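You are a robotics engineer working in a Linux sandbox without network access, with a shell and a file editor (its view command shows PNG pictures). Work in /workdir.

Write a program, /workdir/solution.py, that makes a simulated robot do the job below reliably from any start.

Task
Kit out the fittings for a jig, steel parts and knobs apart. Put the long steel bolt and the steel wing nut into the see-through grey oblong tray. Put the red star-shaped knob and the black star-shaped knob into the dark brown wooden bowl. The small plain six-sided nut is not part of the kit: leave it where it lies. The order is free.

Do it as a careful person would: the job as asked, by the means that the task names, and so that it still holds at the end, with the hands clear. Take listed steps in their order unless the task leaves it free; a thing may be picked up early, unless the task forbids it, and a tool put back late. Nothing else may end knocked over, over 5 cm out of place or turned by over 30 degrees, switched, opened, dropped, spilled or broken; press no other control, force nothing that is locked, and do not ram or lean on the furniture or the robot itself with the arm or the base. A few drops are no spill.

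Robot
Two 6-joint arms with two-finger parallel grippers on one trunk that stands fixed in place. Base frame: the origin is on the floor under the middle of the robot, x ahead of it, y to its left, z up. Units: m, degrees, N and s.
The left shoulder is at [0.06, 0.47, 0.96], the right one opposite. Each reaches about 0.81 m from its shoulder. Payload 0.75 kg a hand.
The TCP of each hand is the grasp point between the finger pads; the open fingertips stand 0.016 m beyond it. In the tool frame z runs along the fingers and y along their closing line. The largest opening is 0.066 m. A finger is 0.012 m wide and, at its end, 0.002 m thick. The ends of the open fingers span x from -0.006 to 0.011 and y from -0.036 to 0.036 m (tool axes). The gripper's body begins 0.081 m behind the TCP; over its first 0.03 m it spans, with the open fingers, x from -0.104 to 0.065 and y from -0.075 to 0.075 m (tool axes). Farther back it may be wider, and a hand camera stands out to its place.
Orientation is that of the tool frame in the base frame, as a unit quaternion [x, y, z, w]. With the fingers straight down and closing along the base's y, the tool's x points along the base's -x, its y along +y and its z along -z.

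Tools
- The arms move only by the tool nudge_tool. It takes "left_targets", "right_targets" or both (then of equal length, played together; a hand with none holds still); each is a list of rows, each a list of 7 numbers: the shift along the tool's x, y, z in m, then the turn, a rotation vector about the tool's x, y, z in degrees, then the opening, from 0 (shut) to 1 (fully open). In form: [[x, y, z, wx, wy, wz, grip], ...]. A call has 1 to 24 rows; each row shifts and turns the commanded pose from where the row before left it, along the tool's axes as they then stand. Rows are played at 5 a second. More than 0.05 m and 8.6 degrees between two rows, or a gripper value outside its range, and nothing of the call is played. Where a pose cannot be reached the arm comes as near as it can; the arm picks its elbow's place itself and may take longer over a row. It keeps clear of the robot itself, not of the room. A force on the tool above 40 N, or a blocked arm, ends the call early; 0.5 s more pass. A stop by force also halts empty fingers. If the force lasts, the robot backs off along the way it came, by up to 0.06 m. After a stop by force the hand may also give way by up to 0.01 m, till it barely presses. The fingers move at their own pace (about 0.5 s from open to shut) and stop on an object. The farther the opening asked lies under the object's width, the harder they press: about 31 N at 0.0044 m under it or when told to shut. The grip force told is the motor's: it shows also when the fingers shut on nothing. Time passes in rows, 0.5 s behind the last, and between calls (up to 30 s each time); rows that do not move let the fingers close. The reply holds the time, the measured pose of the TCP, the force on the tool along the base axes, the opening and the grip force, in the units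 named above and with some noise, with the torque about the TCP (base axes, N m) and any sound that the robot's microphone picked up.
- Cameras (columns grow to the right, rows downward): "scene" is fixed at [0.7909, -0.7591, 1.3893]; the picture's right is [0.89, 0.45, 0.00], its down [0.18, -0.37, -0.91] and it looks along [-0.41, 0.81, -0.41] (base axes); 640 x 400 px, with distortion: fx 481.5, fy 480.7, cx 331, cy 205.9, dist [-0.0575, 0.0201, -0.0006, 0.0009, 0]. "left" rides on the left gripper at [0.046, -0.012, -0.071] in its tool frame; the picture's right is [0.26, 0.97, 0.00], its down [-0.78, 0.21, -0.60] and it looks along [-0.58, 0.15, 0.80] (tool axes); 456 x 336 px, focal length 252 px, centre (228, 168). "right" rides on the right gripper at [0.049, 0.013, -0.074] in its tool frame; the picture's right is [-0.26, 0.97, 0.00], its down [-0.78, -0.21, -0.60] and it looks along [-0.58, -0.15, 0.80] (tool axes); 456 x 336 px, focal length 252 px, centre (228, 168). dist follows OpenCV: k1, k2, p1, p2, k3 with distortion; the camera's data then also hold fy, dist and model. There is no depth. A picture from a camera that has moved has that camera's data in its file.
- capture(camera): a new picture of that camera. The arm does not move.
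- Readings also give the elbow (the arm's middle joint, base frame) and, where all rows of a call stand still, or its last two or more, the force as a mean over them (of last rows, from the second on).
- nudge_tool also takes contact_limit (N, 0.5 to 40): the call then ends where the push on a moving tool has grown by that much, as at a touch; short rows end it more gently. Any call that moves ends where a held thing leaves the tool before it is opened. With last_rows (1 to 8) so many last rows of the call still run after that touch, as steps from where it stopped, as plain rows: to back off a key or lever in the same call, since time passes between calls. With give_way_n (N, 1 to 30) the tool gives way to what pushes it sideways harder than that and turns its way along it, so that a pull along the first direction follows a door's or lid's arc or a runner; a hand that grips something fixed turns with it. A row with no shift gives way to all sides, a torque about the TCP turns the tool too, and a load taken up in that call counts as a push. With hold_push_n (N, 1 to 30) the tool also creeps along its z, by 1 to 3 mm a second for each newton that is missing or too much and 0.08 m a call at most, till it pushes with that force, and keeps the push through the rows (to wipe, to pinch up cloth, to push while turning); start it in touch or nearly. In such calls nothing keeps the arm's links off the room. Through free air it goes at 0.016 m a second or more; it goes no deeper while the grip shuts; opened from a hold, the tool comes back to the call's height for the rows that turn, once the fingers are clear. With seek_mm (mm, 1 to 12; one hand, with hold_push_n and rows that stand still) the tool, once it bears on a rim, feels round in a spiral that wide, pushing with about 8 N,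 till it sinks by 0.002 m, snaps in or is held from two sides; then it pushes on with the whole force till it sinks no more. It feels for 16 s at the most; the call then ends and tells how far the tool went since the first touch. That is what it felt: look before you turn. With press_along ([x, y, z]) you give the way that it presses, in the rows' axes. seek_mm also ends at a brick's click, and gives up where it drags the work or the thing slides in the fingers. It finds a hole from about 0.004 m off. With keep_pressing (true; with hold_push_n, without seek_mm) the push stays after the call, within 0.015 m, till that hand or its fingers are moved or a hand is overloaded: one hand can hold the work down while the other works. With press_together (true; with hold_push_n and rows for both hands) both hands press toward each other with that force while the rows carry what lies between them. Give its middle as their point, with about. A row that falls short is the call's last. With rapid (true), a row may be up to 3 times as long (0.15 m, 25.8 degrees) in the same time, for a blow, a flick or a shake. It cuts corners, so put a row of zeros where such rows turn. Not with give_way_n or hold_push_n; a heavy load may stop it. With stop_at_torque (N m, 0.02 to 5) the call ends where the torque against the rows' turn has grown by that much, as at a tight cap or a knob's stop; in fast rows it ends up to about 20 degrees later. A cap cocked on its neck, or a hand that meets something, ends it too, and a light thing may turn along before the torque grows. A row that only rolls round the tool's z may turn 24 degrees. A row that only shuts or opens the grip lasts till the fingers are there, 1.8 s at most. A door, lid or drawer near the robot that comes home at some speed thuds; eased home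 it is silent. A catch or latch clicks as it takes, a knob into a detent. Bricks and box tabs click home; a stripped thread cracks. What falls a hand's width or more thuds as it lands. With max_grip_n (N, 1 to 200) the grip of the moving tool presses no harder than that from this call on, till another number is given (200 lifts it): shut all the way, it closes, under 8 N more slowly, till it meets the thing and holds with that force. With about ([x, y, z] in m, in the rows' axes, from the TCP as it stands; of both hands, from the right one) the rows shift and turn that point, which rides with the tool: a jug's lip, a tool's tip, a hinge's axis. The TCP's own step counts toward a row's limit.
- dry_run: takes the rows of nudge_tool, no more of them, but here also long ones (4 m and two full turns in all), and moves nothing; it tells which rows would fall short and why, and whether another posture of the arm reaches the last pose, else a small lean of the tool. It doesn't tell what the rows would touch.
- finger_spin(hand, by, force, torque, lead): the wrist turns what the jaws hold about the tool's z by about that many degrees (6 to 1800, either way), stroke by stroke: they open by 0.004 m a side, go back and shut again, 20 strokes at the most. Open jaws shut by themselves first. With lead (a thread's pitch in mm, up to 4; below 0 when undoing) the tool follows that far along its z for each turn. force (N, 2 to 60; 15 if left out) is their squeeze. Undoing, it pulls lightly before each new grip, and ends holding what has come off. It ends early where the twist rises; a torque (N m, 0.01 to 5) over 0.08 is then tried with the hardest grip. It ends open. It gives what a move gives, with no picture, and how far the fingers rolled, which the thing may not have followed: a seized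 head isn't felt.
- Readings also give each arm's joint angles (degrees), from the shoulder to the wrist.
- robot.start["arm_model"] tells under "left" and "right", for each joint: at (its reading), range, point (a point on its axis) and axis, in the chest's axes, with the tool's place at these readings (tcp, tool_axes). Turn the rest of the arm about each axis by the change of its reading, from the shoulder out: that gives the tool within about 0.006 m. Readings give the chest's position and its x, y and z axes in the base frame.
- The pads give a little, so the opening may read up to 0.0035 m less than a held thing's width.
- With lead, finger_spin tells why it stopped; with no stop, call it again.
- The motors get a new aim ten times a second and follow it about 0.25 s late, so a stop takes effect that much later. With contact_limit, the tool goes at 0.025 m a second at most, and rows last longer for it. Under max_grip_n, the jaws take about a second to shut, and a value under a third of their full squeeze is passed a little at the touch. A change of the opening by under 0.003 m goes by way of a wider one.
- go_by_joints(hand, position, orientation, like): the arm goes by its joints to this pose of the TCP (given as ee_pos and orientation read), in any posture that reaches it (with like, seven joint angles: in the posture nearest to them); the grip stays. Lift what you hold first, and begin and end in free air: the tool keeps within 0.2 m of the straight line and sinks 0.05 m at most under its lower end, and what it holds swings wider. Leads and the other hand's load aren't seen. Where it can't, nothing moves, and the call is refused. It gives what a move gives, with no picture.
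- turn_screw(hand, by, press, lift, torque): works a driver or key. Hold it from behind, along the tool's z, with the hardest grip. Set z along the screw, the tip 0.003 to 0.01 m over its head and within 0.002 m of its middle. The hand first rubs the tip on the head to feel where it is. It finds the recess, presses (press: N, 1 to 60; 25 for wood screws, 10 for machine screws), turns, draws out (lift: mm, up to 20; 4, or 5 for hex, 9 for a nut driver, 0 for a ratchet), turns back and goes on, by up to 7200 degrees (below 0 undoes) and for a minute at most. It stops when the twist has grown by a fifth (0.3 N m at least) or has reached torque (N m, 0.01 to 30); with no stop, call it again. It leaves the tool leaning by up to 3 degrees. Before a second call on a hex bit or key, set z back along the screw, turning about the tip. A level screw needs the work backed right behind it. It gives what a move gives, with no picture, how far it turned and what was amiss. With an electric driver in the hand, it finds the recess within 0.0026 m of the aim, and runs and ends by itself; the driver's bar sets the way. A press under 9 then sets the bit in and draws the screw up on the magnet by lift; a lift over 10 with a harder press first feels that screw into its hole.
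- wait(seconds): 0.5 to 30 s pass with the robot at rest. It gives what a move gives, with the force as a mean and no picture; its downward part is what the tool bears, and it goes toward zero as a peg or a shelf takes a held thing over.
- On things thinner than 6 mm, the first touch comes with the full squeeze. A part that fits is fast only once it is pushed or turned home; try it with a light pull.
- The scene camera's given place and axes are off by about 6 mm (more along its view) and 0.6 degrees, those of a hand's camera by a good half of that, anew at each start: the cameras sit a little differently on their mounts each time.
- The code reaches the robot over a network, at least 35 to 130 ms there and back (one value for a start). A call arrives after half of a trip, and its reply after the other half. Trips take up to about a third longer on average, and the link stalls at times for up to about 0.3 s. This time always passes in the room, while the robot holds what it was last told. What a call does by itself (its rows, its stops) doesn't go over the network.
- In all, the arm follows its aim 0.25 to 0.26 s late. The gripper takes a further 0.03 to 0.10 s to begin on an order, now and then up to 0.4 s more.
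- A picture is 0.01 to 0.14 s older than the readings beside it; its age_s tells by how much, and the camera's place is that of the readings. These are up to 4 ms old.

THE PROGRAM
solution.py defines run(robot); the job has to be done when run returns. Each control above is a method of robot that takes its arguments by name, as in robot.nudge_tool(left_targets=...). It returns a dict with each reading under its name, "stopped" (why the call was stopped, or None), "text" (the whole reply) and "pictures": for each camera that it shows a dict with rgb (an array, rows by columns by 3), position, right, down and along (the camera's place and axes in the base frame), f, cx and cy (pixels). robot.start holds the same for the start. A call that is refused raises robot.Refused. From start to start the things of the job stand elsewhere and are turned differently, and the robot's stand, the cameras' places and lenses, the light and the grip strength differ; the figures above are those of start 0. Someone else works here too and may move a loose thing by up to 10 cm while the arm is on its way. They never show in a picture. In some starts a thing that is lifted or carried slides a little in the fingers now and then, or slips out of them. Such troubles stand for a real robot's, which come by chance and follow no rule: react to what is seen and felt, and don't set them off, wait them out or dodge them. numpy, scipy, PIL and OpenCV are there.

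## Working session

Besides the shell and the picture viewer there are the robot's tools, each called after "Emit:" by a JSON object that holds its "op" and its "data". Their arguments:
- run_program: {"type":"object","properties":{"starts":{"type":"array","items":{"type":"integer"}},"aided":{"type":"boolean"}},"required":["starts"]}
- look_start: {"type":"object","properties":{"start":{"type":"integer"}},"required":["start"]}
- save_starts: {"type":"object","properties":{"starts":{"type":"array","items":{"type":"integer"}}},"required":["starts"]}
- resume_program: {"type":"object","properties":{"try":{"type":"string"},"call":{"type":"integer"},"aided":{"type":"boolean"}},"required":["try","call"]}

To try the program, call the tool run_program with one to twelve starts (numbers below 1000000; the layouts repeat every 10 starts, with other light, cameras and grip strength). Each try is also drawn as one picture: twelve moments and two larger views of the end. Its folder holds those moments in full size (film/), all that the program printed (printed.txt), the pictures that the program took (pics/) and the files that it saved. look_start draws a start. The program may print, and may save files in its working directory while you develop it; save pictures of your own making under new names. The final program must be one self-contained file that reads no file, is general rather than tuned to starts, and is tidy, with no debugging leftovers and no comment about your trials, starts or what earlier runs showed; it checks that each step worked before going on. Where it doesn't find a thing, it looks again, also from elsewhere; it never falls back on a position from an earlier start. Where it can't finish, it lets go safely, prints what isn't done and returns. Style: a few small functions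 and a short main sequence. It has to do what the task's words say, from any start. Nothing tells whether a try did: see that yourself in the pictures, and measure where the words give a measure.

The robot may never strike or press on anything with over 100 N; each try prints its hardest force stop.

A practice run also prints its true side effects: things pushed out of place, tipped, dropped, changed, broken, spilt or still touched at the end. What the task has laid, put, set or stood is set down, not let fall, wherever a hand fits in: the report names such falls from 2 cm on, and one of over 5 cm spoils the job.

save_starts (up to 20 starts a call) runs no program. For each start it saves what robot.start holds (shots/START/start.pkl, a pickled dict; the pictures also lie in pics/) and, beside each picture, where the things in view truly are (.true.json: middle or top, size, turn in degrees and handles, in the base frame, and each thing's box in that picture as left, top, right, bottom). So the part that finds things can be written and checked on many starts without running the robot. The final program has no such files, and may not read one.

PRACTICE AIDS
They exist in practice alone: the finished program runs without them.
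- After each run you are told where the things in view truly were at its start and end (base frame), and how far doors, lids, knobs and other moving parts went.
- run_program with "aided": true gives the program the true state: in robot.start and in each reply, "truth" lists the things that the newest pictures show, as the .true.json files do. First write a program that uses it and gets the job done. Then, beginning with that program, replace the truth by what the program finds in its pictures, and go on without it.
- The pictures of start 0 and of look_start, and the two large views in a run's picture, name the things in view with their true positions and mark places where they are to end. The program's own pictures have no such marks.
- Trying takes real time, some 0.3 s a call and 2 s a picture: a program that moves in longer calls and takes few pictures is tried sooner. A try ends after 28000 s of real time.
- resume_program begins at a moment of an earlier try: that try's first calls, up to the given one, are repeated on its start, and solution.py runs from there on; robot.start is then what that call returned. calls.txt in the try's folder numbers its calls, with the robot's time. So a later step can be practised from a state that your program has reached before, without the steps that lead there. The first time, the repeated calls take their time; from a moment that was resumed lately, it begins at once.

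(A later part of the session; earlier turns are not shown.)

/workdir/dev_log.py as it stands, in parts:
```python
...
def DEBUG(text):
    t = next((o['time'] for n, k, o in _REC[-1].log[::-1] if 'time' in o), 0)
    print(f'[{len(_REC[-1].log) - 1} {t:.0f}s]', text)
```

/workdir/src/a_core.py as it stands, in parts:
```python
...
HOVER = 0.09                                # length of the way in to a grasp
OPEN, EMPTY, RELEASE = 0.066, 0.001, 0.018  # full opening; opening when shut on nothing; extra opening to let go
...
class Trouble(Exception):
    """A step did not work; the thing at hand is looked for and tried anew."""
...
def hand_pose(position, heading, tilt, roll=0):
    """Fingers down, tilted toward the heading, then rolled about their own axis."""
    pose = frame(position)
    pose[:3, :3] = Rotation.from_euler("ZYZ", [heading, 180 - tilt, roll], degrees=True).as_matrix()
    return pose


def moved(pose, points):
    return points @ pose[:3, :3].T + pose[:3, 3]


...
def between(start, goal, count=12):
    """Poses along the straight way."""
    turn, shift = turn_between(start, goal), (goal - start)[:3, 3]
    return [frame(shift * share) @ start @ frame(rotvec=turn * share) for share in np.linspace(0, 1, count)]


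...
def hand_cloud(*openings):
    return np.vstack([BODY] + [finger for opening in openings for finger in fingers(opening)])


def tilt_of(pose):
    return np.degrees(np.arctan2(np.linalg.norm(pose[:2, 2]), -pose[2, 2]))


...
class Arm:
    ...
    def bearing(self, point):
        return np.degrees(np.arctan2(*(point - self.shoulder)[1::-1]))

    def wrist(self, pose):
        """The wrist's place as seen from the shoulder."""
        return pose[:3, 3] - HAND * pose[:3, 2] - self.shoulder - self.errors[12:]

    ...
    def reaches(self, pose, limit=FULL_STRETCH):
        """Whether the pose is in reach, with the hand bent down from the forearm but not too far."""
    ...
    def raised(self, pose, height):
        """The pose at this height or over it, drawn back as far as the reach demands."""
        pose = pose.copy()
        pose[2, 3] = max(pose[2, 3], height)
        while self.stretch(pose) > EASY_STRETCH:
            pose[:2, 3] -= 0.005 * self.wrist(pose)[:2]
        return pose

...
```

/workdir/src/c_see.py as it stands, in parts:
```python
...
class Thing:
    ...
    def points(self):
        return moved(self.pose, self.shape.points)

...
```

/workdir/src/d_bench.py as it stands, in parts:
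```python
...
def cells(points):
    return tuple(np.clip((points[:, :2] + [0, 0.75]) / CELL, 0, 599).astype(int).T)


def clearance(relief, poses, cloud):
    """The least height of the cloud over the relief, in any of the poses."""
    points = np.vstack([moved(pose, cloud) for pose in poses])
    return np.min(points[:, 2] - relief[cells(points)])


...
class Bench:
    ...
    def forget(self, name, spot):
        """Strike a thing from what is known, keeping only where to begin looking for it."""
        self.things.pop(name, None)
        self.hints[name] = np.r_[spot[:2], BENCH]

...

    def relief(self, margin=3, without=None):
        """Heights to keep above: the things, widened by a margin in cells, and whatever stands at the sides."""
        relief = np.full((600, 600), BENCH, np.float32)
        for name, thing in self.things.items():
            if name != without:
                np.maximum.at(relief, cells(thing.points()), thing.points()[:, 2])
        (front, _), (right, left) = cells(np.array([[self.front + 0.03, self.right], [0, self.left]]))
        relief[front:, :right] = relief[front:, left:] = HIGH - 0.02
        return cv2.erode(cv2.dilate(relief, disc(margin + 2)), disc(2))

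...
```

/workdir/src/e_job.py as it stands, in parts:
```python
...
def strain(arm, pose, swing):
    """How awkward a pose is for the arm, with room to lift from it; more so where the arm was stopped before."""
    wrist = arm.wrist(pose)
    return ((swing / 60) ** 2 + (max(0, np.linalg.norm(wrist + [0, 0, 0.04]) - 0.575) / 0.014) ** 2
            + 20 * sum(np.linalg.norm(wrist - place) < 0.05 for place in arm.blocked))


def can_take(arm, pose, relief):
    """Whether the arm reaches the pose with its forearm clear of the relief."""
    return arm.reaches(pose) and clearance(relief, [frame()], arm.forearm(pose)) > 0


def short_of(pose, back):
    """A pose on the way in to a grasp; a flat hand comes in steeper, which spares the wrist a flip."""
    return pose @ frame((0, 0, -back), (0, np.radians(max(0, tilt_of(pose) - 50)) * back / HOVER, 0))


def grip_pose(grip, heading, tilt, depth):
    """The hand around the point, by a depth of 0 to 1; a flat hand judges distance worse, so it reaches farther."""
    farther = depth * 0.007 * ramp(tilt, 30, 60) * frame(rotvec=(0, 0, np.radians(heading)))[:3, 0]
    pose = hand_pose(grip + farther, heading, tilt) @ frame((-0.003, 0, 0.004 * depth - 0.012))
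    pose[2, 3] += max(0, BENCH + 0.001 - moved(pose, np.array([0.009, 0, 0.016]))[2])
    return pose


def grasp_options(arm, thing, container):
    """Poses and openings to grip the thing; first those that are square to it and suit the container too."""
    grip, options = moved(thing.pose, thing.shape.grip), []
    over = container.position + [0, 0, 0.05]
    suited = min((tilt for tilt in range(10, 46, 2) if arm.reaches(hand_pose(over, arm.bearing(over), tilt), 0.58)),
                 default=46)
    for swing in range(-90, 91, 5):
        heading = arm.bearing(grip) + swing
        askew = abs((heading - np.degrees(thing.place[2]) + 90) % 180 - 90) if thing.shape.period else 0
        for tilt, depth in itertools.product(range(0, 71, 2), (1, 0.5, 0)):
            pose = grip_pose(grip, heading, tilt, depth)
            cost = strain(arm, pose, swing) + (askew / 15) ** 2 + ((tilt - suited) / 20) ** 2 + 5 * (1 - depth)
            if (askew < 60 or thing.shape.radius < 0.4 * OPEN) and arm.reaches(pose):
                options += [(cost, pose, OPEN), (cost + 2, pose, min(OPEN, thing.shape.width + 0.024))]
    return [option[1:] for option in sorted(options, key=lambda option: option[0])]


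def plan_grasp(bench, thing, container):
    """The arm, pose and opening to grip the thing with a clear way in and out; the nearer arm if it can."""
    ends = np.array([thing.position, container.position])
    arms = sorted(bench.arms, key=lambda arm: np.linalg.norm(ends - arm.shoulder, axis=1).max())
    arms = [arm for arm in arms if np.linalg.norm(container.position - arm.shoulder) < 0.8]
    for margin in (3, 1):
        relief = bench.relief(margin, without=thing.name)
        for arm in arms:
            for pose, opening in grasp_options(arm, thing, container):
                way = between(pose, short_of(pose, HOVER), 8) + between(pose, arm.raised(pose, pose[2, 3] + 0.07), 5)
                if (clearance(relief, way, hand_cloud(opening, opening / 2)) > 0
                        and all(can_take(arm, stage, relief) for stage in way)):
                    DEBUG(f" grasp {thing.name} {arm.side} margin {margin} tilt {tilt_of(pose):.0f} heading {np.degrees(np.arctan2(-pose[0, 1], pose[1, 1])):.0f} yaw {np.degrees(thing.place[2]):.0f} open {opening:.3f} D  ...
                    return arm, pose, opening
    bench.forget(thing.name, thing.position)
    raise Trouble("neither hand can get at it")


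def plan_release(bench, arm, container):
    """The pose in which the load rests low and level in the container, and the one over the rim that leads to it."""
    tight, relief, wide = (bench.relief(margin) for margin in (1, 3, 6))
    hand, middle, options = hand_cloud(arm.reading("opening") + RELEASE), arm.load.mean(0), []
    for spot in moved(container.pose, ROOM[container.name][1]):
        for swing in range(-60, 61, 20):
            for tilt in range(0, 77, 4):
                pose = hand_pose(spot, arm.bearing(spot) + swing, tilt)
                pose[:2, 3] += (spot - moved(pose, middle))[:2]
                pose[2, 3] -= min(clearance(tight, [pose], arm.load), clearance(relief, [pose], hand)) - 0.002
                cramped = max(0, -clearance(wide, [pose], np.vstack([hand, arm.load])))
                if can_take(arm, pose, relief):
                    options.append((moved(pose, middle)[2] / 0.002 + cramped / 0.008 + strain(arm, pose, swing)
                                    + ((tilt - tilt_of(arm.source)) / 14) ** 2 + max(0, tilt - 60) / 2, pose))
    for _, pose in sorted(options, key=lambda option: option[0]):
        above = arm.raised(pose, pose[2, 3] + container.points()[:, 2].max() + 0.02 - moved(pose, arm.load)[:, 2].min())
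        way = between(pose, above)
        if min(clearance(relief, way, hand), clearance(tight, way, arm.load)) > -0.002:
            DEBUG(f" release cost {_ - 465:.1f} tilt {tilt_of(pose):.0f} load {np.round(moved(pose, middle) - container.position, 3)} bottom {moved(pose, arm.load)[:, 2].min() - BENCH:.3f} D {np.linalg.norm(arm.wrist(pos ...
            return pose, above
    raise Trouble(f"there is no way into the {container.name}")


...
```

View /workdir/v/a.png

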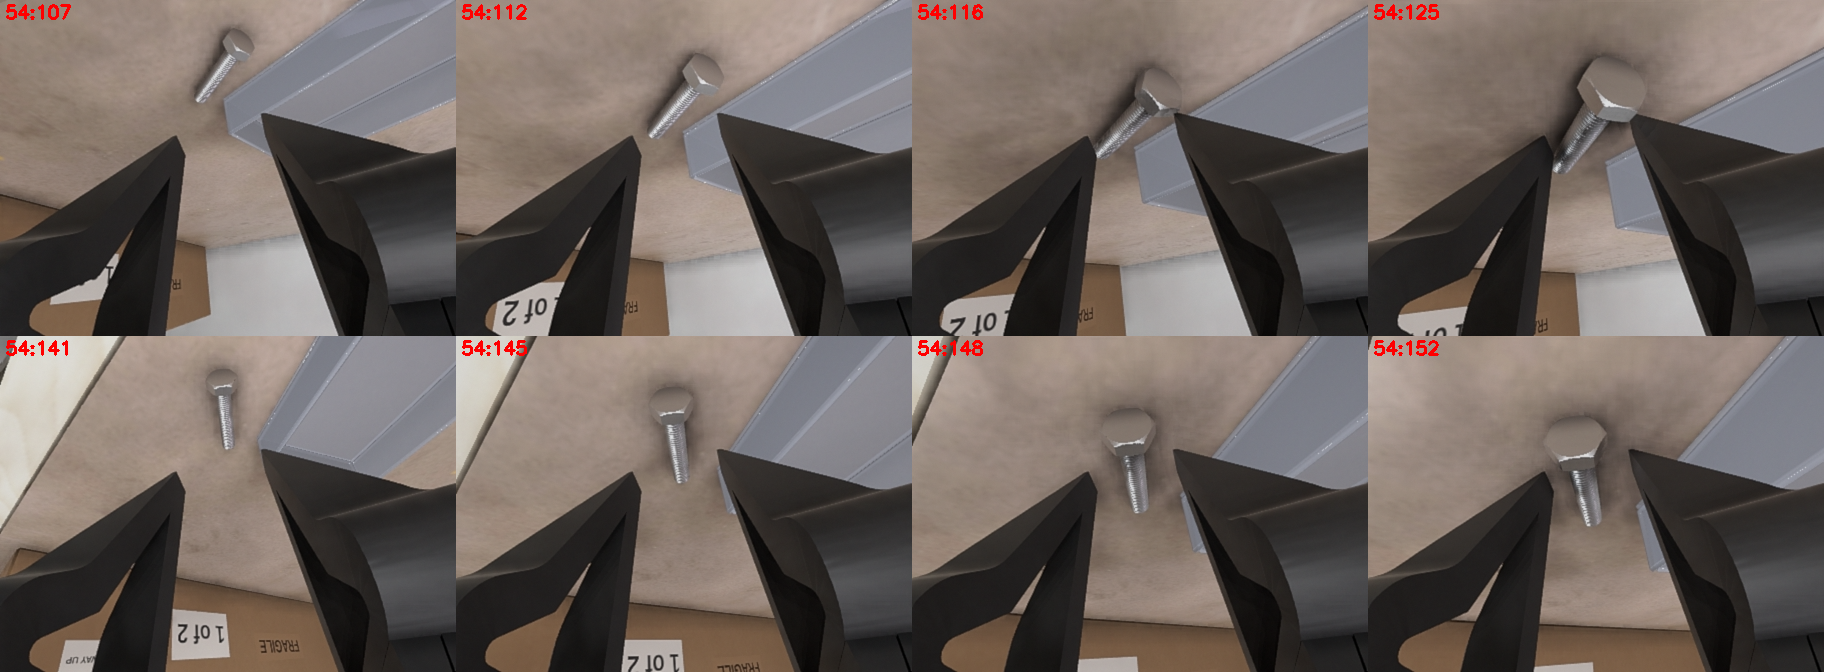

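```bash
cd /workdir && python3 - <<'E'
p='src/e_job.py'; s=open(p).read()
a=s.index('def grasp_options('); b=s.index('def plan_release(')
s=s[:a]+'''def grasp_options(arm, thing, container):
    """Poses to grip the thing in, with their costs: least for those that are square to it and suit the container."""
    grip, over = moved(thing.pose, thing.shape.grip), container.position + [0, 0, 0.05]
    suited = min((tilt for tilt in range(10, 46, 2) if arm.reaches(hand_pose(over, arm.bearing(over), tilt), 0.58)),
                 default=46)
    for swing in range(-90, 91, 5):
        heading = arm.bearing(grip) + swing
        askew = abs((heading - np.degrees(thing.place[2]) + 90) % 180 - 90) if thing.shape.period else 0
        for tilt, depth in itertools.product(range(0, 71, 2), (1, 0.5, 0)):
            pose = grip_pose(grip, heading, tilt, depth)
            if (askew < 60 or thing.shape.radius < 0.4 * OPEN) and arm.reaches(pose):
                yield strain(arm, pose, swing) + (askew / 15) ** 2 + ((tilt - suited) / 20) ** 2 + 5 * (1 - depth), pose


def has_way(arm, pose, hand, relief):
    """Whether the hand can come in to the pose and lift from it, clear of the relief."""
    way = between(pose, short_of(pose, HOVER), 8) + between(pose, arm.raised(pose, pose[2, 3] + 0.07), 5)
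    return clearance(relief, way, hand) > 0 and all(can_take(arm, stage, relief) for stage in way)


def plan_grasp(bench, thing, container):
    """The arm, pose and opening to grip the thing; the nearer arm, wide open and with a wide margin, if it can."""
    ends = np.array([thing.position, container.position])
    arms = sorted(bench.arms, key=lambda arm: np.linalg.norm(ends - arm.shoulder, axis=1).max())
    openings = [OPEN, min(OPEN, thing.shape.width + 0.024), thing.shape.width + 0.016]
    hands = [(hand_cloud(opening), hand_cloud(opening, opening / 2)) for opening in openings]
    itself, reliefs = bench.relief(2, [thing]), [bench.relief(margin, bench.besides(thing)) for margin in (3, 1)]
    options = [(cost + 15 * rank + 3 * narrow + 8 * tight, arm, pose, narrow, reliefs[tight])
               for rank, arm in enumerate(arms) if np.linalg.norm(container.position - arm.shoulder) < 0.8
               for cost, pose in grasp_options(arm, thing, container) for narrow in range(3) for tight in range(2)]
    for _, arm, pose, narrow, relief in sorted(options, key=lambda option: option[0]):
        opened, closing = hands[narrow]
        if (clearance(relief, [pose], closing) > 0 and clearance(itself, [pose], opened) > 0
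                and has_way(arm, pose, closing, relief)):
            DEBUG(f" grasp {thing.name} {arm.side} margin {3 if relief is reliefs[0] else 1} tilt {tilt_of(pose):.0f} heading {np.degrees(np.arctan2(-pose[0, 1], pose[1, 1])):.0f} yaw {np.degrees(thing.place[2]):.0f} open {openings[narrow]:.3f} D {np.linalg.norm(arm.wrist(pose)):.3f}")
            return arm, pose, openings[narrow]
    bench.forget(thing.name, thing.position)
    raise Trouble("neither hand can get at it")


'''+s[b:]
open(p,'w').write(s)
p='src/d_bench.py'; s=open(p).read()
a='''    def relief(self, margin=3, without=None):'''
b='''    def besides(self, thing):
        return [other for other in self.things.values() if other is not thing]

    def relief(self, margin=3, things=None):'''
assert a in s; s=s.replace(a,b)
a='''        for name, thing in self.things.items():
            if name != without:
                np.maximum.at(relief, cells(thing.points()), thing.points()[:, 2])
'''
b='''        for thing in things or self.things.values():
            np.maximum.at(relief, cells(thing.points()), thing.points()[:, 2])
'''
assert a in s; s=s.replace(a,b)
open(p,'w').write(s)
E
cp o0.txt /dev/null; mv src src_new; cp -r src_bak27 src; (python3 p1.py 0 > o0_old.txt & python3 p1.py 1 > o1_old.txt; wait); rm -rf src; mv src_new src; (python3 p1.py 0 > o0.txt & python3 p1.py 1 > o1.txt; wait); diff <(cat o0_old.txt o1_old.txt | grep -v "times\|cand") <(cat o0.txt o1.txt | grep -v "times\|cand"); grep -h times o0.txt o1.txt | sort -k2 -n | tail -3
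```

```text
    times 0.8 3.3
    times 0.8 3.4
    times 0.8 3.8
```

```bash
cd /workdir && cat final.sh build.sh && wc -l src/*.py && cat src/d_bench.py src/e_job.py
```

```text
cat src/*.py | grep -v '^ *DEBUG(' > solution.py
cat src/*.py dev_log.py > solution.py; python3 -c "import solution"
  329 src/a_core.py
  126 src/b_calib.py
  237 src/c_see.py
  171 src/d_bench.py
  217 src/e_job.py
 1080 total


# ---------------------------------------------------------------- the bench

CELL = 0.0025


def cells(points):
    return tuple(np.clip((points[:, :2] + [0, 0.75]) / CELL, 0, 599).astype(int).T)


def clearance(relief, poses, cloud):
    """The least height of the cloud over the relief, in any of the poses."""
    points = np.vstack([moved(pose, cloud) for pose in poses])
    return np.min(points[:, 2] - relief[cells(points)])


def gap(points, others):
    return KDTree(points).query(others)[0].min()


class Bench:
    """The arms, and what their cameras have shown of the bench and the things on it."""

    def __init__(self, arms):
        self.arms, self.things, self.hints = arms, {}, {}
        self.views = [view for arm in arms for view in survey(arm)]
        self.matches = calibrate(arms, self.views)
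        self.front, self.right, self.left = extent(self.views)
        DEBUG(f"extent {self.front:.3f} {self.right:.3f} {self.left:.3f}")
        for name in KINDS:
            if name not in self.things:
                self.notice(name, self.views)

    def other(self, arm):
        return self.arms[arm is self.arms[0]]

    def look(self, arm):
        view = View(arm, self.other(arm))
        refine(view, self.views, self.matches)
        return view

    def look_at(self, spot, distance, swing=0):
        """A view of the spot, by the empty hand that is best placed for it."""
        arm = min(self.arms, key=lambda arm: (arm.load is not None, 2 * np.linalg.norm(spot - arm.shoulder)
                                              + np.linalg.norm(spot - arm.pose()[:3, 3])))
        pose = arm.look_pose(spot, distance, swing)
        self.make_way(arm, [pose], spot)
        self.travel(arm, pose)
        return self.look(arm)

    def is_placed(self, name):
        thing, container = self.things.get(name), self.things.get(JOB[name])
        return bool(thing and container and container.covers(thing.position, 0.006))

    def forget(self, name, spot):
        """Strike a thing from what is known, keeping only where to begin looking for it."""
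        self.things.pop(name, None)
        self.hints[name] = np.r_[spot[:2], BENCH]

    def note(self, thing):
        """Keep a thing that has been found; what was laid into it has come along."""
        self.things[thing.name] = thing
        for name, inside in self.things.items():
            if JOB.get(name) == thing.name and inside.place[3] > 0:
                self.things[name] = inside.shifted(thing.position - self.hints[thing.name])

    def bears(self, point):
        return point[0] > self.front + 0.01 and self.right + 0.02 < point[1] < self.left - 0.02

    def notice(self, name, views):
        """Note the thing, and its kin that are not known yet, if the views show them clearly on the bench."""
        known = list(self.things.values()) if len(kin(name)) > 1 else []
        for thing in recognise(kin(name), views, known, self.bears):
            DEBUG(f"  cand {thing.name} {KINDS[thing.name][1].index(thing.shape)} {np.round(thing.place, 3)} {thing.score:.2f}/{thing.seen:.1f}") if thing.score > .3 else 0
            if thing.name not in self.things and thing.score * min(thing.seen, 1) > 0.5:
                self.note(thing)

    def notice_inside(self, name, views, expected=()):
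        """The same for a thing in its container: several views must agree, unless it lies where it is expected."""
        container = self.things.get(JOB.get(name))
        if container is None or name in self.things:
            return
        known, floor = [self.things[other] for other in kin(name) if other in self.things], ROOM[container.name][0]
        found = recognise([name], views, known, lambda point: container.covers(point, 0.006), floor, expected)
        misses = [min((np.linalg.norm(thing.middle() - spot) for spot in expected), default=1) for thing in found]
        for miss, thing in sorted(zip(misses, found), key=lambda pair: pair[0]):
            DEBUG(f"  inside {thing.name} {KINDS[thing.name][1].index(thing.shape)} {np.round(thing.place, 3)} {thing.score:.2f}/{thing.seen:.1f} {[np.round((thing.middle() - spot) * 1000) for spot in expected]}") if thing.score > .2 else 0
            if thing.score > 0.35 and thing.seen > (0.2 if miss < 0.04 else 1.8):
                self.things.setdefault(name, thing)
        if name == "red knob" and any(red_peeps_out(container, view) for view in views):
            DEBUG(f"  peeps {name in self.things}")
            self.things.setdefault(name, Thing(name, KNOB[0], container.place + [0, 0, 0, floor]))

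    def find(self, name):
        """The thing; one that is not known is looked for from three sides where it last was, and then all over."""
        if name in self.things:
            return self.things[name]
        spots = list(grid((0.45, 0.7), (-0.3, 0.3), (BENCH, BENCH), step=0.26))
        spots += [thing.position for thing in self.things.values() if thing.name == JOB.get(name)]
        if name in self.hints:
            spots = sorted(spots + [self.hints[name]], key=lambda spot: np.linalg.norm(spot - self.hints[name]))
        for spot in spots:
            views = []
            for swing in (0, 35, -35):
                views.append(self.look_at(spot, 0.26 + 1.5 * KINDS[name][1][0].radius, swing))
                self.notice(name, views)
                if len(views) == 3:
                    self.notice_inside(name, views)
                if name in self.things:
                    return self.things[name]
        raise Lost(f"the {name} is nowhere to be seen")

    def follow(self, name, views):
        """Fit a thing anew and return how far that shifts it; infinite if the newest view shows it gone."""
        before = self.things[name]
        self.things[name] = thing = settle(before, views, before.shape.radius / 10)
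        shift = np.linalg.norm(thing.points() - before.points(), axis=1).max()
        score, seen = contrast(thing, views[-1])
        DEBUG(f"  follow {name} {np.round((thing.place - before.place) * [1000, 1000, 57.3, 0], 1)} {score:.2f}/{seen:.1f}")
        if score > (0.45 if name in ROOM else 0.25) and seen > 0.1 and shift < (0.025 if name in ROOM else 0.018):
            return shift
        self.forget(name, before.position)
        self.notice(name, views[-1:])
        return np.inf

    def besides(self, thing):
        return [other for other in self.things.values() if other is not thing]

    def relief(self, margin=3, things=None):
        """Heights to keep above: the things, widened by a margin in cells, and whatever stands at the sides."""
        relief = np.full((600, 600), BENCH, np.float32)
        for thing in things or self.things.values():
            np.maximum.at(relief, cells(thing.points()), thing.points()[:, 2])
        (front, _), (right, left) = cells(np.array([[self.front + 0.03, self.right], [0, self.left]]))
        relief[front:, :right] = relief[front:, left:] = HIGH - 0.02
        return cv2.erode(cv2.dilate(relief, disc(margin + 2)), disc(2))

    def travel(self, arm, goal):
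        """Up, over and down to the goal; high enough for the tallest thing, wherever it may stand by now."""
        start, cloud = arm.pose(), hand_cloud(arm.reading("opening"))
        if np.allclose(goal, start, atol=0.008):
            return
        relief = np.maximum(self.relief(), BENCH + BOWL[:, 2].max())
        cloud = cloud if arm.load is None else np.vstack([cloud, arm.load])
        for height in np.arange(BENCH, HIGH, 0.01):
            way = [arm.raised(start, height), arm.raised(goal, height)]
            if clearance(relief, between(*way, 25), cloud) > 0.02:
                break
        for pose in way + [goal]:
            if not np.allclose(pose, arm.pose(), atol=0.008):
                arm.go(pose, stride=0.03 if arm.load is None else 0.02)

    def make_way(self, arm, poses, spot):
        """Take the other arm clear of the way through these poses: to overlook the spot if it can, else to rest."""
        other, taken = self.other(arm), arm.footprint(between(arm.pose(), poses[0]) + poses)
        places = [other.look_pose(spot, distance, least_tilt=30) for distance in (0.47, 0.55)]
        for place in places if other.load is None else [other.pose()]:
            passing = other.footprint(between(other.pose(), place))
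            if gap(taken, other.footprint([place])) > 0.04 and gap(arm.footprint([arm.pose()]), passing) > 0.025:
                DEBUG(f"  way {other.side} {np.round(place[:3, 3], 2)} gap {gap(taken, other.footprint([place])):.3f}")
                return self.travel(other, place)
        DEBUG(f"  way {other.side} rest gap {gap(taken, other.footprint([other.rest_pose()])):.3f}")
        self.travel(other, other.rest_pose())

    def watch(self, arm, name, within=0.012):
        """Whether the container is about where it is thought to be, for all that the other hand's camera shows."""
        before, view = self.things[name], View(self.other(arm), arm)
        if contrast(before, view)[1] < 0.2 or self.follow(name, [view]) < within:
            self.things[name] = before
        return self.things.get(name) is before


# ---------------------------------------------------------------- planning

def strain(arm, pose, swing):
    """How awkward a pose is for the arm, with room to lift from it; more so where the arm was stopped before."""
    wrist = arm.wrist(pose)
    return ((swing / 60) ** 2 + (max(0, np.linalg.norm(wrist + [0, 0, 0.04]) - 0.575) / 0.014) ** 2
            + 20 * sum(np.linalg.norm(wrist - place) < 0.05 for place in arm.blocked))


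def can_take(arm, pose, relief):
    """Whether the arm reaches the pose with its forearm clear of the relief."""
    return arm.reaches(pose) and clearance(relief, [frame()], arm.forearm(pose)) > 0


def short_of(pose, back):
    """A pose on the way in to a grasp; a flat hand comes in steeper, which spares the wrist a flip."""
    return pose @ frame((0, 0, -back), (0, np.radians(max(0, tilt_of(pose) - 50)) * back / HOVER, 0))


def grip_pose(grip, heading, tilt, depth):
    """The hand around the point, by a depth of 0 to 1; a flat hand judges distance worse, so it reaches farther."""
    farther = depth * 0.007 * ramp(tilt, 30, 60) * frame(rotvec=(0, 0, np.radians(heading)))[:3, 0]
    pose = hand_pose(grip + farther, heading, tilt) @ frame((-0.003, 0, 0.004 * depth - 0.012))
    pose[2, 3] += max(0, BENCH + 0.001 - moved(pose, np.array([0.009, 0, 0.016]))[2])
    return pose


def grasp_options(arm, thing, container):
    """Poses to grip the thing in, with their costs: least for those that are square to it and suit the container."""
    grip, over = moved(thing.pose, thing.shape.grip), container.position + [0, 0, 0.05]
    suited = min((tilt for tilt in range(10, 46, 2) if arm.reaches(hand_pose(over, arm.bearing(over), tilt), 0.58)),
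                 default=46)
    for swing in range(-90, 91, 5):
        heading = arm.bearing(grip) + swing
        askew = abs((heading - np.degrees(thing.place[2]) + 90) % 180 - 90) if thing.shape.period else 0
        for tilt, depth in itertools.product(range(0, 71, 2), (1, 0.5, 0)):
            pose = grip_pose(grip, heading, tilt, depth)
            if (askew < 60 or thing.shape.radius < 0.4 * OPEN) and arm.reaches(pose):
                yield strain(arm, pose, swing) + (askew / 15) ** 2 + ((tilt - suited) / 20) ** 2 + 5 * (1 - depth), pose


def has_way(arm, pose, hand, relief):
    """Whether the hand can come in to the pose and lift from it, clear of the relief."""
    way = between(pose, short_of(pose, HOVER), 8) + between(pose, arm.raised(pose, pose[2, 3] + 0.07), 5)
    return clearance(relief, way, hand) > 0 and all(can_take(arm, stage, relief) for stage in way)


def plan_grasp(bench, thing, container):
    """The arm, pose and opening to grip the thing; the nearer arm, wide open and with a wide margin, if it can."""
    ends = np.array([thing.position, container.position])
    arms = sorted(bench.arms, key=lambda arm: np.linalg.norm(ends - arm.shoulder, axis=1).max())
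    openings = [OPEN, min(OPEN, thing.shape.width + 0.024), thing.shape.width + 0.016]
    hands = [(hand_cloud(opening), hand_cloud(opening, opening / 2)) for opening in openings]
    itself, reliefs = bench.relief(2, [thing]), [bench.relief(margin, bench.besides(thing)) for margin in (3, 1)]
    options = [(cost + 15 * rank + 3 * narrow + 8 * tight, arm, pose, narrow, reliefs[tight])
               for rank, arm in enumerate(arms) if np.linalg.norm(container.position - arm.shoulder) < 0.8
               for cost, pose in grasp_options(arm, thing, container) for narrow in range(3) for tight in range(2)]
    for _, arm, pose, narrow, relief in sorted(options, key=lambda option: option[0]):
        opened, closing = hands[narrow]
        if (clearance(relief, [pose], closing) > 0 and clearance(itself, [pose], opened) > 0
                and has_way(arm, pose, closing, relief)):
            DEBUG(f" grasp {thing.name} {arm.side} margin {3 if relief is reliefs[0] else 1} tilt {tilt_of(pose):.0f} heading {np.degrees(np.arctan2(-pose[0, 1], pose[1, 1])):.0f} yaw {np.degrees(thing.place[2]):.0f} open {openings[narrow]:.3f} D {np.linalg.norm(arm.wrist(pose)):.3f}")
            return arm, pose, openings[narrow]
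    bench.forget(thing.name, thing.position)
    raise Trouble("neither hand can get at it")


def plan_release(bench, arm, container):
    """The pose in which the load rests low and level in the container, and the one over the rim that leads to it."""
    tight, relief, wide = (bench.relief(margin) for margin in (1, 3, 6))
    hand, middle, options = hand_cloud(arm.reading("opening") + RELEASE), arm.load.mean(0), []
    for spot in moved(container.pose, ROOM[container.name][1]):
        for swing in range(-60, 61, 20):
            for tilt in range(0, 77, 4):
                pose = hand_pose(spot, arm.bearing(spot) + swing, tilt)
                pose[:2, 3] += (spot - moved(pose, middle))[:2]
                pose[2, 3] -= min(clearance(tight, [pose], arm.load), clearance(relief, [pose], hand)) - 0.002
                cramped = max(0, -clearance(wide, [pose], np.vstack([hand, arm.load])))
                if can_take(arm, pose, relief):
                    options.append((moved(pose, middle)[2] / 0.002 + cramped / 0.008 + strain(arm, pose, swing)
                                    + ((tilt - tilt_of(arm.source)) / 14) ** 2 + max(0, tilt - 60) / 2, pose))
    for _, pose in sorted(options, key=lambda option: option[0]):
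        above = arm.raised(pose, pose[2, 3] + container.points()[:, 2].max() + 0.02 - moved(pose, arm.load)[:, 2].min())
        way = between(pose, above)
        if min(clearance(relief, way, hand), clearance(tight, way, arm.load)) > -0.002:
            DEBUG(f" release cost {_ - 465:.1f} tilt {tilt_of(pose):.0f} load {np.round(moved(pose, middle) - container.position, 3)} bottom {moved(pose, arm.load)[:, 2].min() - BENCH:.3f} D {np.linalg.norm(arm.wrist(pose)):.3f} back {np.linalg.norm((above - pose)[:2, 3]):.3f} wide {clearance(wide, [pose], hand):.3f}")
            return pose, above
    raise Trouble(f"there is no way into the {container.name}")


# ---------------------------------------------------------------- the job

def track(bench, arm, name, views):
    """Take one more view of the thing before the hand, and of its container; returns where the thing now is."""
    if not bench.watch(arm, JOB[name]):
        raise Trouble(f"the {JOB[name]} is not where it was")
    views.append(bench.look(arm))
    if bench.follow(name, views[-2:]) == np.inf:
        raise Trouble("it is not where it was")
    return bench.things[name]


def pick(bench, arm, name, pose, opening):
    """Close in on the thing, looking at each stage, and grip it."""
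    planned, views = bench.things[name].position, []
    arm.set_grip(opening)
    bench.travel(arm, short_of(pose, HOVER))
    for back, within in ((0.04, 0.006), (0.014, 0.005), (0, 0.0015)):
        arm.go(frame(track(bench, arm, name, views).position - planned) @ short_of(pose, back), within, 0.012)
    thing, arm.source = track(bench, arm, name, views), arm.pose()
    bench.forget(name, thing.position)
    arm.set_grip(0)
    DEBUG(f" gripped {name} {arm.reading('opening')} {arm.reading('grasp_force')} at {np.round(moved(np.linalg.inv(arm.source) @ thing.pose, thing.shape.grip) * 1000, 1)}")
    load = moved(np.linalg.inv(arm.source), thing.points())
    if not EMPTY < arm.reading("opening") < np.ptp(load[:, 1]) + 0.005:
        raise Trouble("the grip missed it")
    arm.load = load


def lower(bench, arm, name):
    """Bring the load down into its container, which the other hand's camera watches; returns the way out."""
    for _ in range(5):
        container = bench.find(JOB[name])
        way = between(*plan_release(bench, arm, container), 4)
        bench.make_way(arm, way[::-1], container.position)
        bench.travel(arm, way[3])
        if bench.watch(arm, container.name):
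            arm.go(way[1], 0.005, 0.012, 4)
            arm.go(way[0], 0.003, 0.012, 3)
            if bench.watch(arm, container.name, 0.025):     # a bowl rocks as the load meets its side
                return way[1], way[3]
            arm.go(way[3], stride=0.012)
    raise Trouble(f"the {JOB[name]} does not stay put")


def let_go(arm, way_out):
    """Open the fingers a little, draw them away through the poses, and open them fully."""
    arm.load = None
    arm.set_grip(max(arm.grip, arm.reading("opening") + RELEASE * (arm.grip == 0)))
    for pose in way_out:
        arm.go(pose, 0.006, 0.012)
    arm.set_grip(OPEN)


def transfer(bench, name):
    """Take one thing to its container and set it down there."""
    thing, container = bench.things[name], bench.things[JOB[name]]
    arm, pose, opening = plan_grasp(bench, thing, container)
    bench.make_way(arm, [short_of(pose, HOVER), pose], container.position)
    pick(bench, arm, name, pose, opening)
    try:
        way_out = lower(bench, arm, name)
    finally:
        if arm.load is None:
            bench.forget(name, arm.pose()[:3, 3])
    laid = thing.shifted(moved(arm.pose(), arm.load.mean(0)) - thing.points().mean(0))
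    let_go(arm, way_out)
    bench.things[name] = laid


def confirm(bench, name):
    """Look into the container and check that the thing lies there."""
    spot = bench.things[name].middle()
    view = bench.look_at(spot, 0.22)
    bench.forget(name, spot)
    bench.follow(JOB[name], [view])
    bench.notice_inside(name, [view], [spot])
    if not bench.is_placed(name):
        raise Trouble(f"it is not seen in the {JOB[name]}")


def clear_hands(bench):
    """Set what a hand still holds back where it came from, and lift the hands off the bench, open."""
    for arm in bench.arms:
        if arm.load is not None:
            bench.make_way(arm, [arm.source], arm.source[:3, 3])
            bench.travel(arm, arm.source)
        if arm.grip < OPEN or arm.pose()[2, 3] < BENCH + 0.06:
            let_go(arm, [arm.raised(arm.pose(), BENCH + 0.1)])


def kit(bench, name):
    """See to it that one thing lies in its container, looking for it anew after any trouble."""
    for _ in range(8):
        try:
            clear_hands(bench)
            bench.find(JOB[name])
            bench.find(name)
            if not bench.is_placed(name):
                transfer(bench, name)
            return confirm(bench, name)
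        except Trouble as trouble:
            print(f"{name}: {trouble}")
            if isinstance(trouble, Lost):
                return


def park(bench, arm):
    """Take the hand, empty and open, up and away from the work."""
    try:
        clear_hands(bench)
        bench.travel(arm, arm.rest_pose())
    except Trouble as trouble:
        print(f"parking: {trouble}")


def run(robot):
    bench = Bench([Arm(robot, "right"), Arm(robot, "left")])
    for name in 2 * list(JOB):          # the second round checks that it all still holds
        kit(bench, name)
    for arm in bench.arms:
        park(bench, arm)
    for name in JOB:
        print(f"The {name} is in the {JOB[name]}." if bench.is_placed(name) else
              f"NOT DONE: the {name} was not seen in the {JOB[name]}.")
```

```bash
cd /workdir && cat src/a_core.py
```

```text
"""Kit out a jig: the bolt and the wing nut go into the tray, the two star knobs into the bowl.

Both hand cameras survey the bench. Their overlapping views give the errors of the arms' readings, and the things are
found by fitting their shapes to the views. Each part is then gripped, set down in its container and seen to lie there.
"""
import contextlib
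import copy
import functools
import itertools

import cv2
import numpy as np
from scipy.optimize import least_squares
from scipy.spatial import KDTree
from scipy.spatial.transform import Rotation

JOB = {"bolt": "tray", "wing nut": "tray", "red knob": "bowl", "black knob": "bowl"}

BENCH = 0.93                                # height of the bench top; each arm measures its own offset
HIGH = BENCH + 0.22                         # height for surveying and resting
HOVER = 0.09                                # length of the way in to a grasp
OPEN, EMPTY, RELEASE = 0.066, 0.001, 0.018  # full opening; opening when shut on nothing; extra opening to let go
LINK, HAND = 0.303, 0.200                   # upper arm or forearm; wrist to TCP
EASY_STRETCH, FULL_STRETCH = 0.580, 0.604   # from shoulder to wrist
TIP_CORNERS = np.array([[0.0095, -0.033, 0.016], [0.0095, 0.033, 0.016]])

# Looks over an arm's own half of the bench: ahead, outward, and heading (inward), tilt and roll.
SURVEY = [(0.30, 0.35, 60, -10, 0), (0.35, 0.15, 30, 0, 0), (0.45, 0.20, 60, 20, -60), (0.54, 0.22, 40, 30, 30),
          (0.55, 0.35, 25, 20, 0), (0.55, 0.35, 0, 20, -60), (0.45, 0.38, 30, 0, -30), (0.40, 0.40, 0, -10, 0)]


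class Trouble(Exception):
    """A step did not work; the thing at hand is looked for and tried anew."""


class Lost(Trouble):
    """A thing was looked for all over the bench, in vain."""


# ---------------------------------------------------------------- geometry

def frame(position=(0, 0, 0), rotvec=(0, 0, 0)):
    pose = np.eye(4)
    pose[:3, :3] = cv2.Rodrigues(np.array(rotvec, float))[0]
    pose[:3, 3] = position
    return pose


def hand_pose(position, heading, tilt, roll=0):
    """Fingers down, tilted toward the heading, then rolled about their own axis."""
    pose = frame(position)
    pose[:3, :3] = Rotation.from_euler("ZYZ", [heading, 180 - tilt, roll], degrees=True).as_matrix()
    return pose


def moved(pose, points):
    return points @ pose[:3, :3].T + pose[:3, 3]


def hinge(axis, point, angle):
    pose = frame(rotvec=axis * angle)
    pose[:3, 3] = point - pose[:3, :3] @ point
    return pose


def turn_between(start, goal):
    return Rotation.from_matrix(start[:3, :3].T @ goal[:3, :3]).as_rotvec()


def twist(start, goal):
    return np.r_[(goal - start)[:3, 3], start[:3, :3] @ turn_between(start, goal)]


def between(start, goal, count=12):
    """Poses along the straight way."""
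    turn, shift = turn_between(start, goal), (goal - start)[:3, 3]
    return [frame(shift * share) @ start @ frame(rotvec=turn * share) for share in np.linspace(0, 1, count)]


def grid(*spans, step=0.008):
    """Points that fill a box."""
    axes = [np.linspace(low, high, int(np.ceil((high - low) / step)) + 1) for low, high in spans]
    return np.stack(np.meshgrid(*axes, indexing="ij"), -1).reshape(-1, len(spans))


def disc(radius):
    return cv2.getStructuringElement(cv2.MORPH_ELLIPSE, (2 * radius + 1,) * 2)


def fingers(opening):
    """The two fingers as point clouds in the tool frame."""
    slices = [(0.016, 0.006, 0.002)] + [(0.016 - d, 0.006 + 0.34 * d, 0.002 + 0.42 * d)
                                        for d in (0.006, 0.012, 0.02, 0.03, 0.04, 0.05, 0.062)]
    finger = np.vstack([grid((0.003 - wide, 0.003 + wide), (opening / 2, opening / 2 + thick), (z, z))
                        for z, wide, thick in slices + [(-0.066, 0.027, 0.034)]])
    return finger * [1, -1, 1], finger


# Rail, camera, camera mount, housing and wrist, in the tool frame.
BODY = np.vstack([grid((-0.035, 0.035), (-0.075, 0.075), (-0.081, -0.081)),
                  grid((0.035, 0.056), (-0.025, 0.025), (-0.068, -0.068)),
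                  grid((0.065, 0.065), (-0.025, 0.025), (-0.1, -0.081)),
                  grid((-0.104, -0.035), (-0.03, 0.03), (-0.081, -0.081)),
                  grid((-0.04, 0.04), (-0.05, 0.05), (-0.24, -0.1), step=0.025)])


def hand_cloud(*openings):
    return np.vstack([BODY] + [finger for opening in openings for finger in fingers(opening)])


def tilt_of(pose):
    return np.degrees(np.arctan2(np.linalg.norm(pose[:2, 2]), -pose[2, 2]))


# ---------------------------------------------------------------- the arms

class Arm:
    """One arm, with the errors of its readings as measured from its own pictures."""

    # Joint offsets, camera shift, camera turn, base shift: how large each is expected to be.
    SPREAD = np.r_[np.radians([1, 1, 1, 3, 3, 3]), [0.004] * 3, np.radians([0.4] * 3), 0.006, 0.006, 0.01]
    # How far a soft joint trails its command, either way.
    PLAY = np.radians([0.1, 1.1, 0.45, 0.2, 0.35, 0.1])

    def __init__(self, robot, side):
        self.robot, self.side, self.reply = robot, side, robot.start
        self.model = robot.start["arm_model"][side]
        self.chest = np.array(robot.start["chest position"])
        self.shoulder = self.chest + self.model["point"][1]
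        self.outward = np.sign(self.shoulder[1])
        self.errors, self.slack = np.zeros(len(self.SPREAD)), np.zeros(6)
        self.mount = np.linalg.inv(self.read_pose()) @ camera_frame(robot.start["pictures"][side])
        self.tips = self.bench_colour = None
        self.grip, self.load, self.source = OPEN, None, None    # what it holds, and the pose it was taken in
        self.blocked = []                                       # places that the wrist could not get to

    def reading(self, name):
        return self.reply[f"{self.side}_{name}"]

    def read_pose(self):
        return frame(self.reading("ee_pos"), Rotation.from_quat(self.reading("orientation")).as_rotvec())

    def joint_axes(self):
        chain, axes = frame(self.chest), []
        for axis, point, at, angle in zip(np.array(self.model["axis"]), np.array(self.model["point"]),
                                          self.model["at"], self.reading("joint angles")):
            if axis.any():
                axes.append((chain[:3, :3] @ axis, moved(chain, point)))
                chain = chain @ hinge(axis, point, np.radians(angle - at))
        return axes

    def corrected(self, read_pose, axes):
        """Where the tool truly is when it is read at this pose."""
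        chain = frame(self.errors[12:])
        for (axis, point), offset in zip(axes, self.errors):
            chain = chain @ hinge(axis, point, offset)
        return chain @ read_pose

    def pose(self):
        return self.corrected(self.read_pose(), self.joint_axes())

    def bearing(self, point):
        return np.degrees(np.arctan2(*(point - self.shoulder)[1::-1]))

    def wrist(self, pose):
        """The wrist's place as seen from the shoulder."""
        return pose[:3, 3] - HAND * pose[:3, 2] - self.shoulder - self.errors[12:]

    def stretch(self, pose):
        return np.linalg.norm(self.wrist(pose))

    def reaches(self, pose, limit=FULL_STRETCH):
        """Whether the pose is in reach, with the hand bent down from the forearm but not too far."""
        wrist = self.wrist(pose)
        stretch, out = np.linalg.norm(wrist), np.linalg.norm(wrist[:2])
        if stretch > limit:
            return False
        slope = np.arctan2(wrist[2], out) - np.arccos(stretch / (2 * LINK))
        along = np.r_[np.cos(slope) * wrist[:2] / out, np.sin(slope)] @ pose[:3, 2]
        under = np.r_[np.sin(slope) * wrist[:2] / out, -np.cos(slope)] @ pose[:3, 2]
        return along > -0.5 and under > 0.2

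    def raised(self, pose, height):
        """The pose at this height or over it, drawn back as far as the reach demands."""
        pose = pose.copy()
        pose[2, 3] = max(pose[2, 3], height)
        while self.stretch(pose) > EASY_STRETCH:
            pose[:2, 3] -= 0.005 * self.wrist(pose)[:2]
        return pose

    def forearm(self, pose):
        """Points along the forearm's lower edges."""
        wrist = self.wrist(pose)
        up = np.cross(np.cross(wrist, [0, 0, 1]), wrist)
        elbow = wrist / 2 + up / np.linalg.norm(up) * np.sqrt(max(0, LINK ** 2 - wrist @ wrist / 4))
        return np.vstack([self.shoulder + np.linspace(elbow, wrist, 30) + [0, side, -0.03] for side in (-0.035, 0.035)])

    def footprint(self, poses):
        """What the hand and the arm behind it cover in these poses, as seen from above."""
        arms = [np.linspace(self.shoulder, self.shoulder + self.wrist(pose), 20) + [0, side, 0]
                for pose in poses for side in (-0.04, 0.04)]
        return np.vstack(arms + [moved(pose, hand_cloud(OPEN)) for pose in poses])[:, :2]

    def rest_pose(self):
        return hand_pose((0.3, self.outward * 0.34, HIGH), 0, 0)

    def look_pose(self, spot, distance, swing=0, least_tilt=0):
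        """The steepest pose in easy reach that shows the spot just clear of the fingertips."""
        sight = moved(self.mount, distance * np.array([0, -0.33, 0.94]))
        poses = [hand_pose(spot, self.bearing(spot) + swing, tilt) @ frame(-sight) for tilt in range(least_tilt, 55, 5)]
        return next((pose for pose in poses if self.reaches(pose, EASY_STRETCH)), self.raised(poses[-1], 0))

    def play(self, rows):
        """Play the rows at the present grip; returns why they were stopped, if they were."""
        rows = [[*map(float, row), self.grip / OPEN] for row in rows]
        for first in range(0, len(rows), 24):
            try:
                self.reply = self.robot.nudge_tool(**{f"{self.side}_targets": rows[first:first + 24]})
            except self.robot.Refused as refusal:
                raise Trouble(f"a move was refused: {refusal}") from refusal
            if self.reply["stopped"]:
                break
        if self.load is not None and self.reading("opening") < EMPTY:
            self.load = None
            raise Trouble("it slipped out of the fingers")
        return self.reply["stopped"]

    def set_grip(self, opening):
        self.grip = min(opening, OPEN)
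        if self.play(np.zeros((3, 6))):     # a stop by force halts the fingers too
            self.play(np.zeros((3, 6)))

    def jacobian(self):
        tcp = self.read_pose()[:3, 3]
        return np.array([np.r_[np.cross(axis, tcp - point), axis] for axis, point in self.joint_axes()]).T

    def step(self, goal, stride):
        """One straight move by what is missing to the goal, and by the play of the joints that reverse."""
        missing, read = twist(self.pose(), goal), self.read_pose()[:3, :3]
        wanted = np.linalg.pinv(self.jacobian()) @ missing
        extra = (np.sign(wanted) * self.PLAY - self.slack) * np.minimum(abs(wanted) / 0.003, 1)
        shift, turn = (missing + self.jacobian() @ extra).reshape(2, 3) @ read
        count = int(max(np.linalg.norm(shift), 0.22 * np.linalg.norm(turn)) / stride) + 1
        stopped = self.play([np.r_[frame(rotvec=-turn * k / count)[:3, :3] @ shift, np.degrees(turn)] / count
                             for k in range(count)] + [np.zeros(6)])
        whole, left = np.array([missing, twist(self.pose(), goal)]) @ np.linalg.pinv(self.jacobian()).T
        self.slack = np.clip(self.slack + extra + left + np.where(abs(whole - left) > 0.03, whole, 0),
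                             -self.PLAY, self.PLAY)
        return stopped

    def go(self, goal, within=0.008, stride=0.03, tries=8):
        """Step till the hand is that near the goal, more slowly after a stop by force.

        A stretched arm is given more chances, since the friction of its joints reads as a great force on the tool.
        """
        stops = 0
        while tries:
            stopped = bool(self.step(goal, stride / min(1 + 2 * stops, 5)))
            stops, tries = stops + stopped, tries - (not stopped)
            DEBUG(f"   go {self.side} err {np.round((self.pose() - goal)[:3, 3] * 1000, 1)} turn {np.degrees(np.linalg.norm(turn_between(self.pose(), goal))):.1f} D {np.linalg.norm(self.wrist(goal)):.3f} F {self.reading('wrist_force')} open {self.reading('opening')} {self.reply['stopped'] or ''}")
            if stopped and stops > (8 if self.stretch(self.pose()) > EASY_STRETCH else 2):
                self.blocked.append(self.wrist(goal))
                raise Trouble(f"the {self.side} arm was stopped: {self.reply['stopped']}")
            if not stopped and np.linalg.norm((goal - self.pose())[:3, 3]) < within:
                return


# ---------------------------------------------------------------- pictures

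def camera_frame(picture):
    pose = frame(picture["position"])
    pose[:3, :3] = np.column_stack([picture["right"], picture["down"], picture["along"]])
    return pose


class View:
    """A picture from a hand's camera, and the way between its pixels and the room."""

    def __init__(self, arm, *other_arms):
        picture = arm.robot.capture(camera=arm.side)["pictures"][arm.side]
        self.arm, self.rgb, self.focal = arm, picture["rgb"], picture["f"]
        self.centre = np.array([picture["cx"], picture["cy"]]) - 0.5
        self.read_pose = camera_frame(picture) @ np.linalg.inv(arm.mount)
        self.axes, self.opening = arm.joint_axes(), arm.reading("opening")
        self.update()
        hands = self.silhouette([moved(self.tool, finger) for finger in fingers(self.opening)] + [
            moved(other.pose(), part) for other in other_arms for part in (BODY, *fingers(other.reading("opening")))])
        spots = self.ground(np.stack(np.meshgrid(*map(np.arange, hands.shape[::-1])), -1))
        self.areas = np.minimum(self.pixel_size(spots), 0.004).astype(np.float32) ** 2
        self.free = cv2.dilate(hands, disc(12 if arm.tips is None else 4)) == 0
        self.on_bench = self.free & (abs(spots[..., 0] - 0.65) < 0.35) & (abs(spots[..., 1]) < 0.55)

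    def update(self):
        """Place the camera by the arm's errors as they are now known."""
        self.tool = self.arm.corrected(self.read_pose, self.axes)
        self.camera = self.tool @ self.arm.mount @ frame(self.arm.errors[6:9], self.arm.errors[9:12])

    def project(self, points):
        local = (points - self.camera[:3, 3]) @ self.camera[:3, :3]
        return self.centre + self.focal * local[..., :2] / np.maximum(local[..., 2:], 0.004)

    def ground(self, pixels, height=0.0):
        """Where the pixels' rays come down to this height over the bench."""
        flat = (pixels - self.centre) / self.focal
        rays = np.concatenate([flat, np.ones_like(flat[..., :1])], -1) @ self.camera[:3, :3].T
        return self.camera[:3, 3] + rays * (BENCH + height - self.camera[2, 3]) / np.minimum(rays[..., 2:], -0.01)

    def pixel_size(self, point):
        return np.linalg.norm(point - self.camera[:3, 3], axis=-1) / self.focal

    def shows(self, point):
        column, row = np.round(self.project(point)).astype(int)
        return 0 <= row < self.free.shape[0] and 0 <= column < self.free.shape[1] and self.free[row, column]

    def silhouette(self, parts):
        mask = np.zeros(self.rgb.shape[:2], np.uint8)
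        for part in parts:
            ahead = part[(part - self.camera[:3, 3]) @ self.camera[:3, 2] > 0]
            if len(ahead):
                cv2.fillConvexPoly(mask, cv2.convexHull((self.project(ahead) * 8).astype(np.int32)), 1, shift=3)
        return mask

    def log(self):
        return np.log(cv2.GaussianBlur(self.rgb.astype(np.float32), (0, 0), 0.8) + 4)

    def tones(self):
        """Brightness, warmth (red over blue) and redness (red over green), against the bench's."""
        r, g, b = np.moveaxis(self.log() - self.arm.bench_colour, -1, 0)
        return (r + g + b) / 3, r - b, r - g
```

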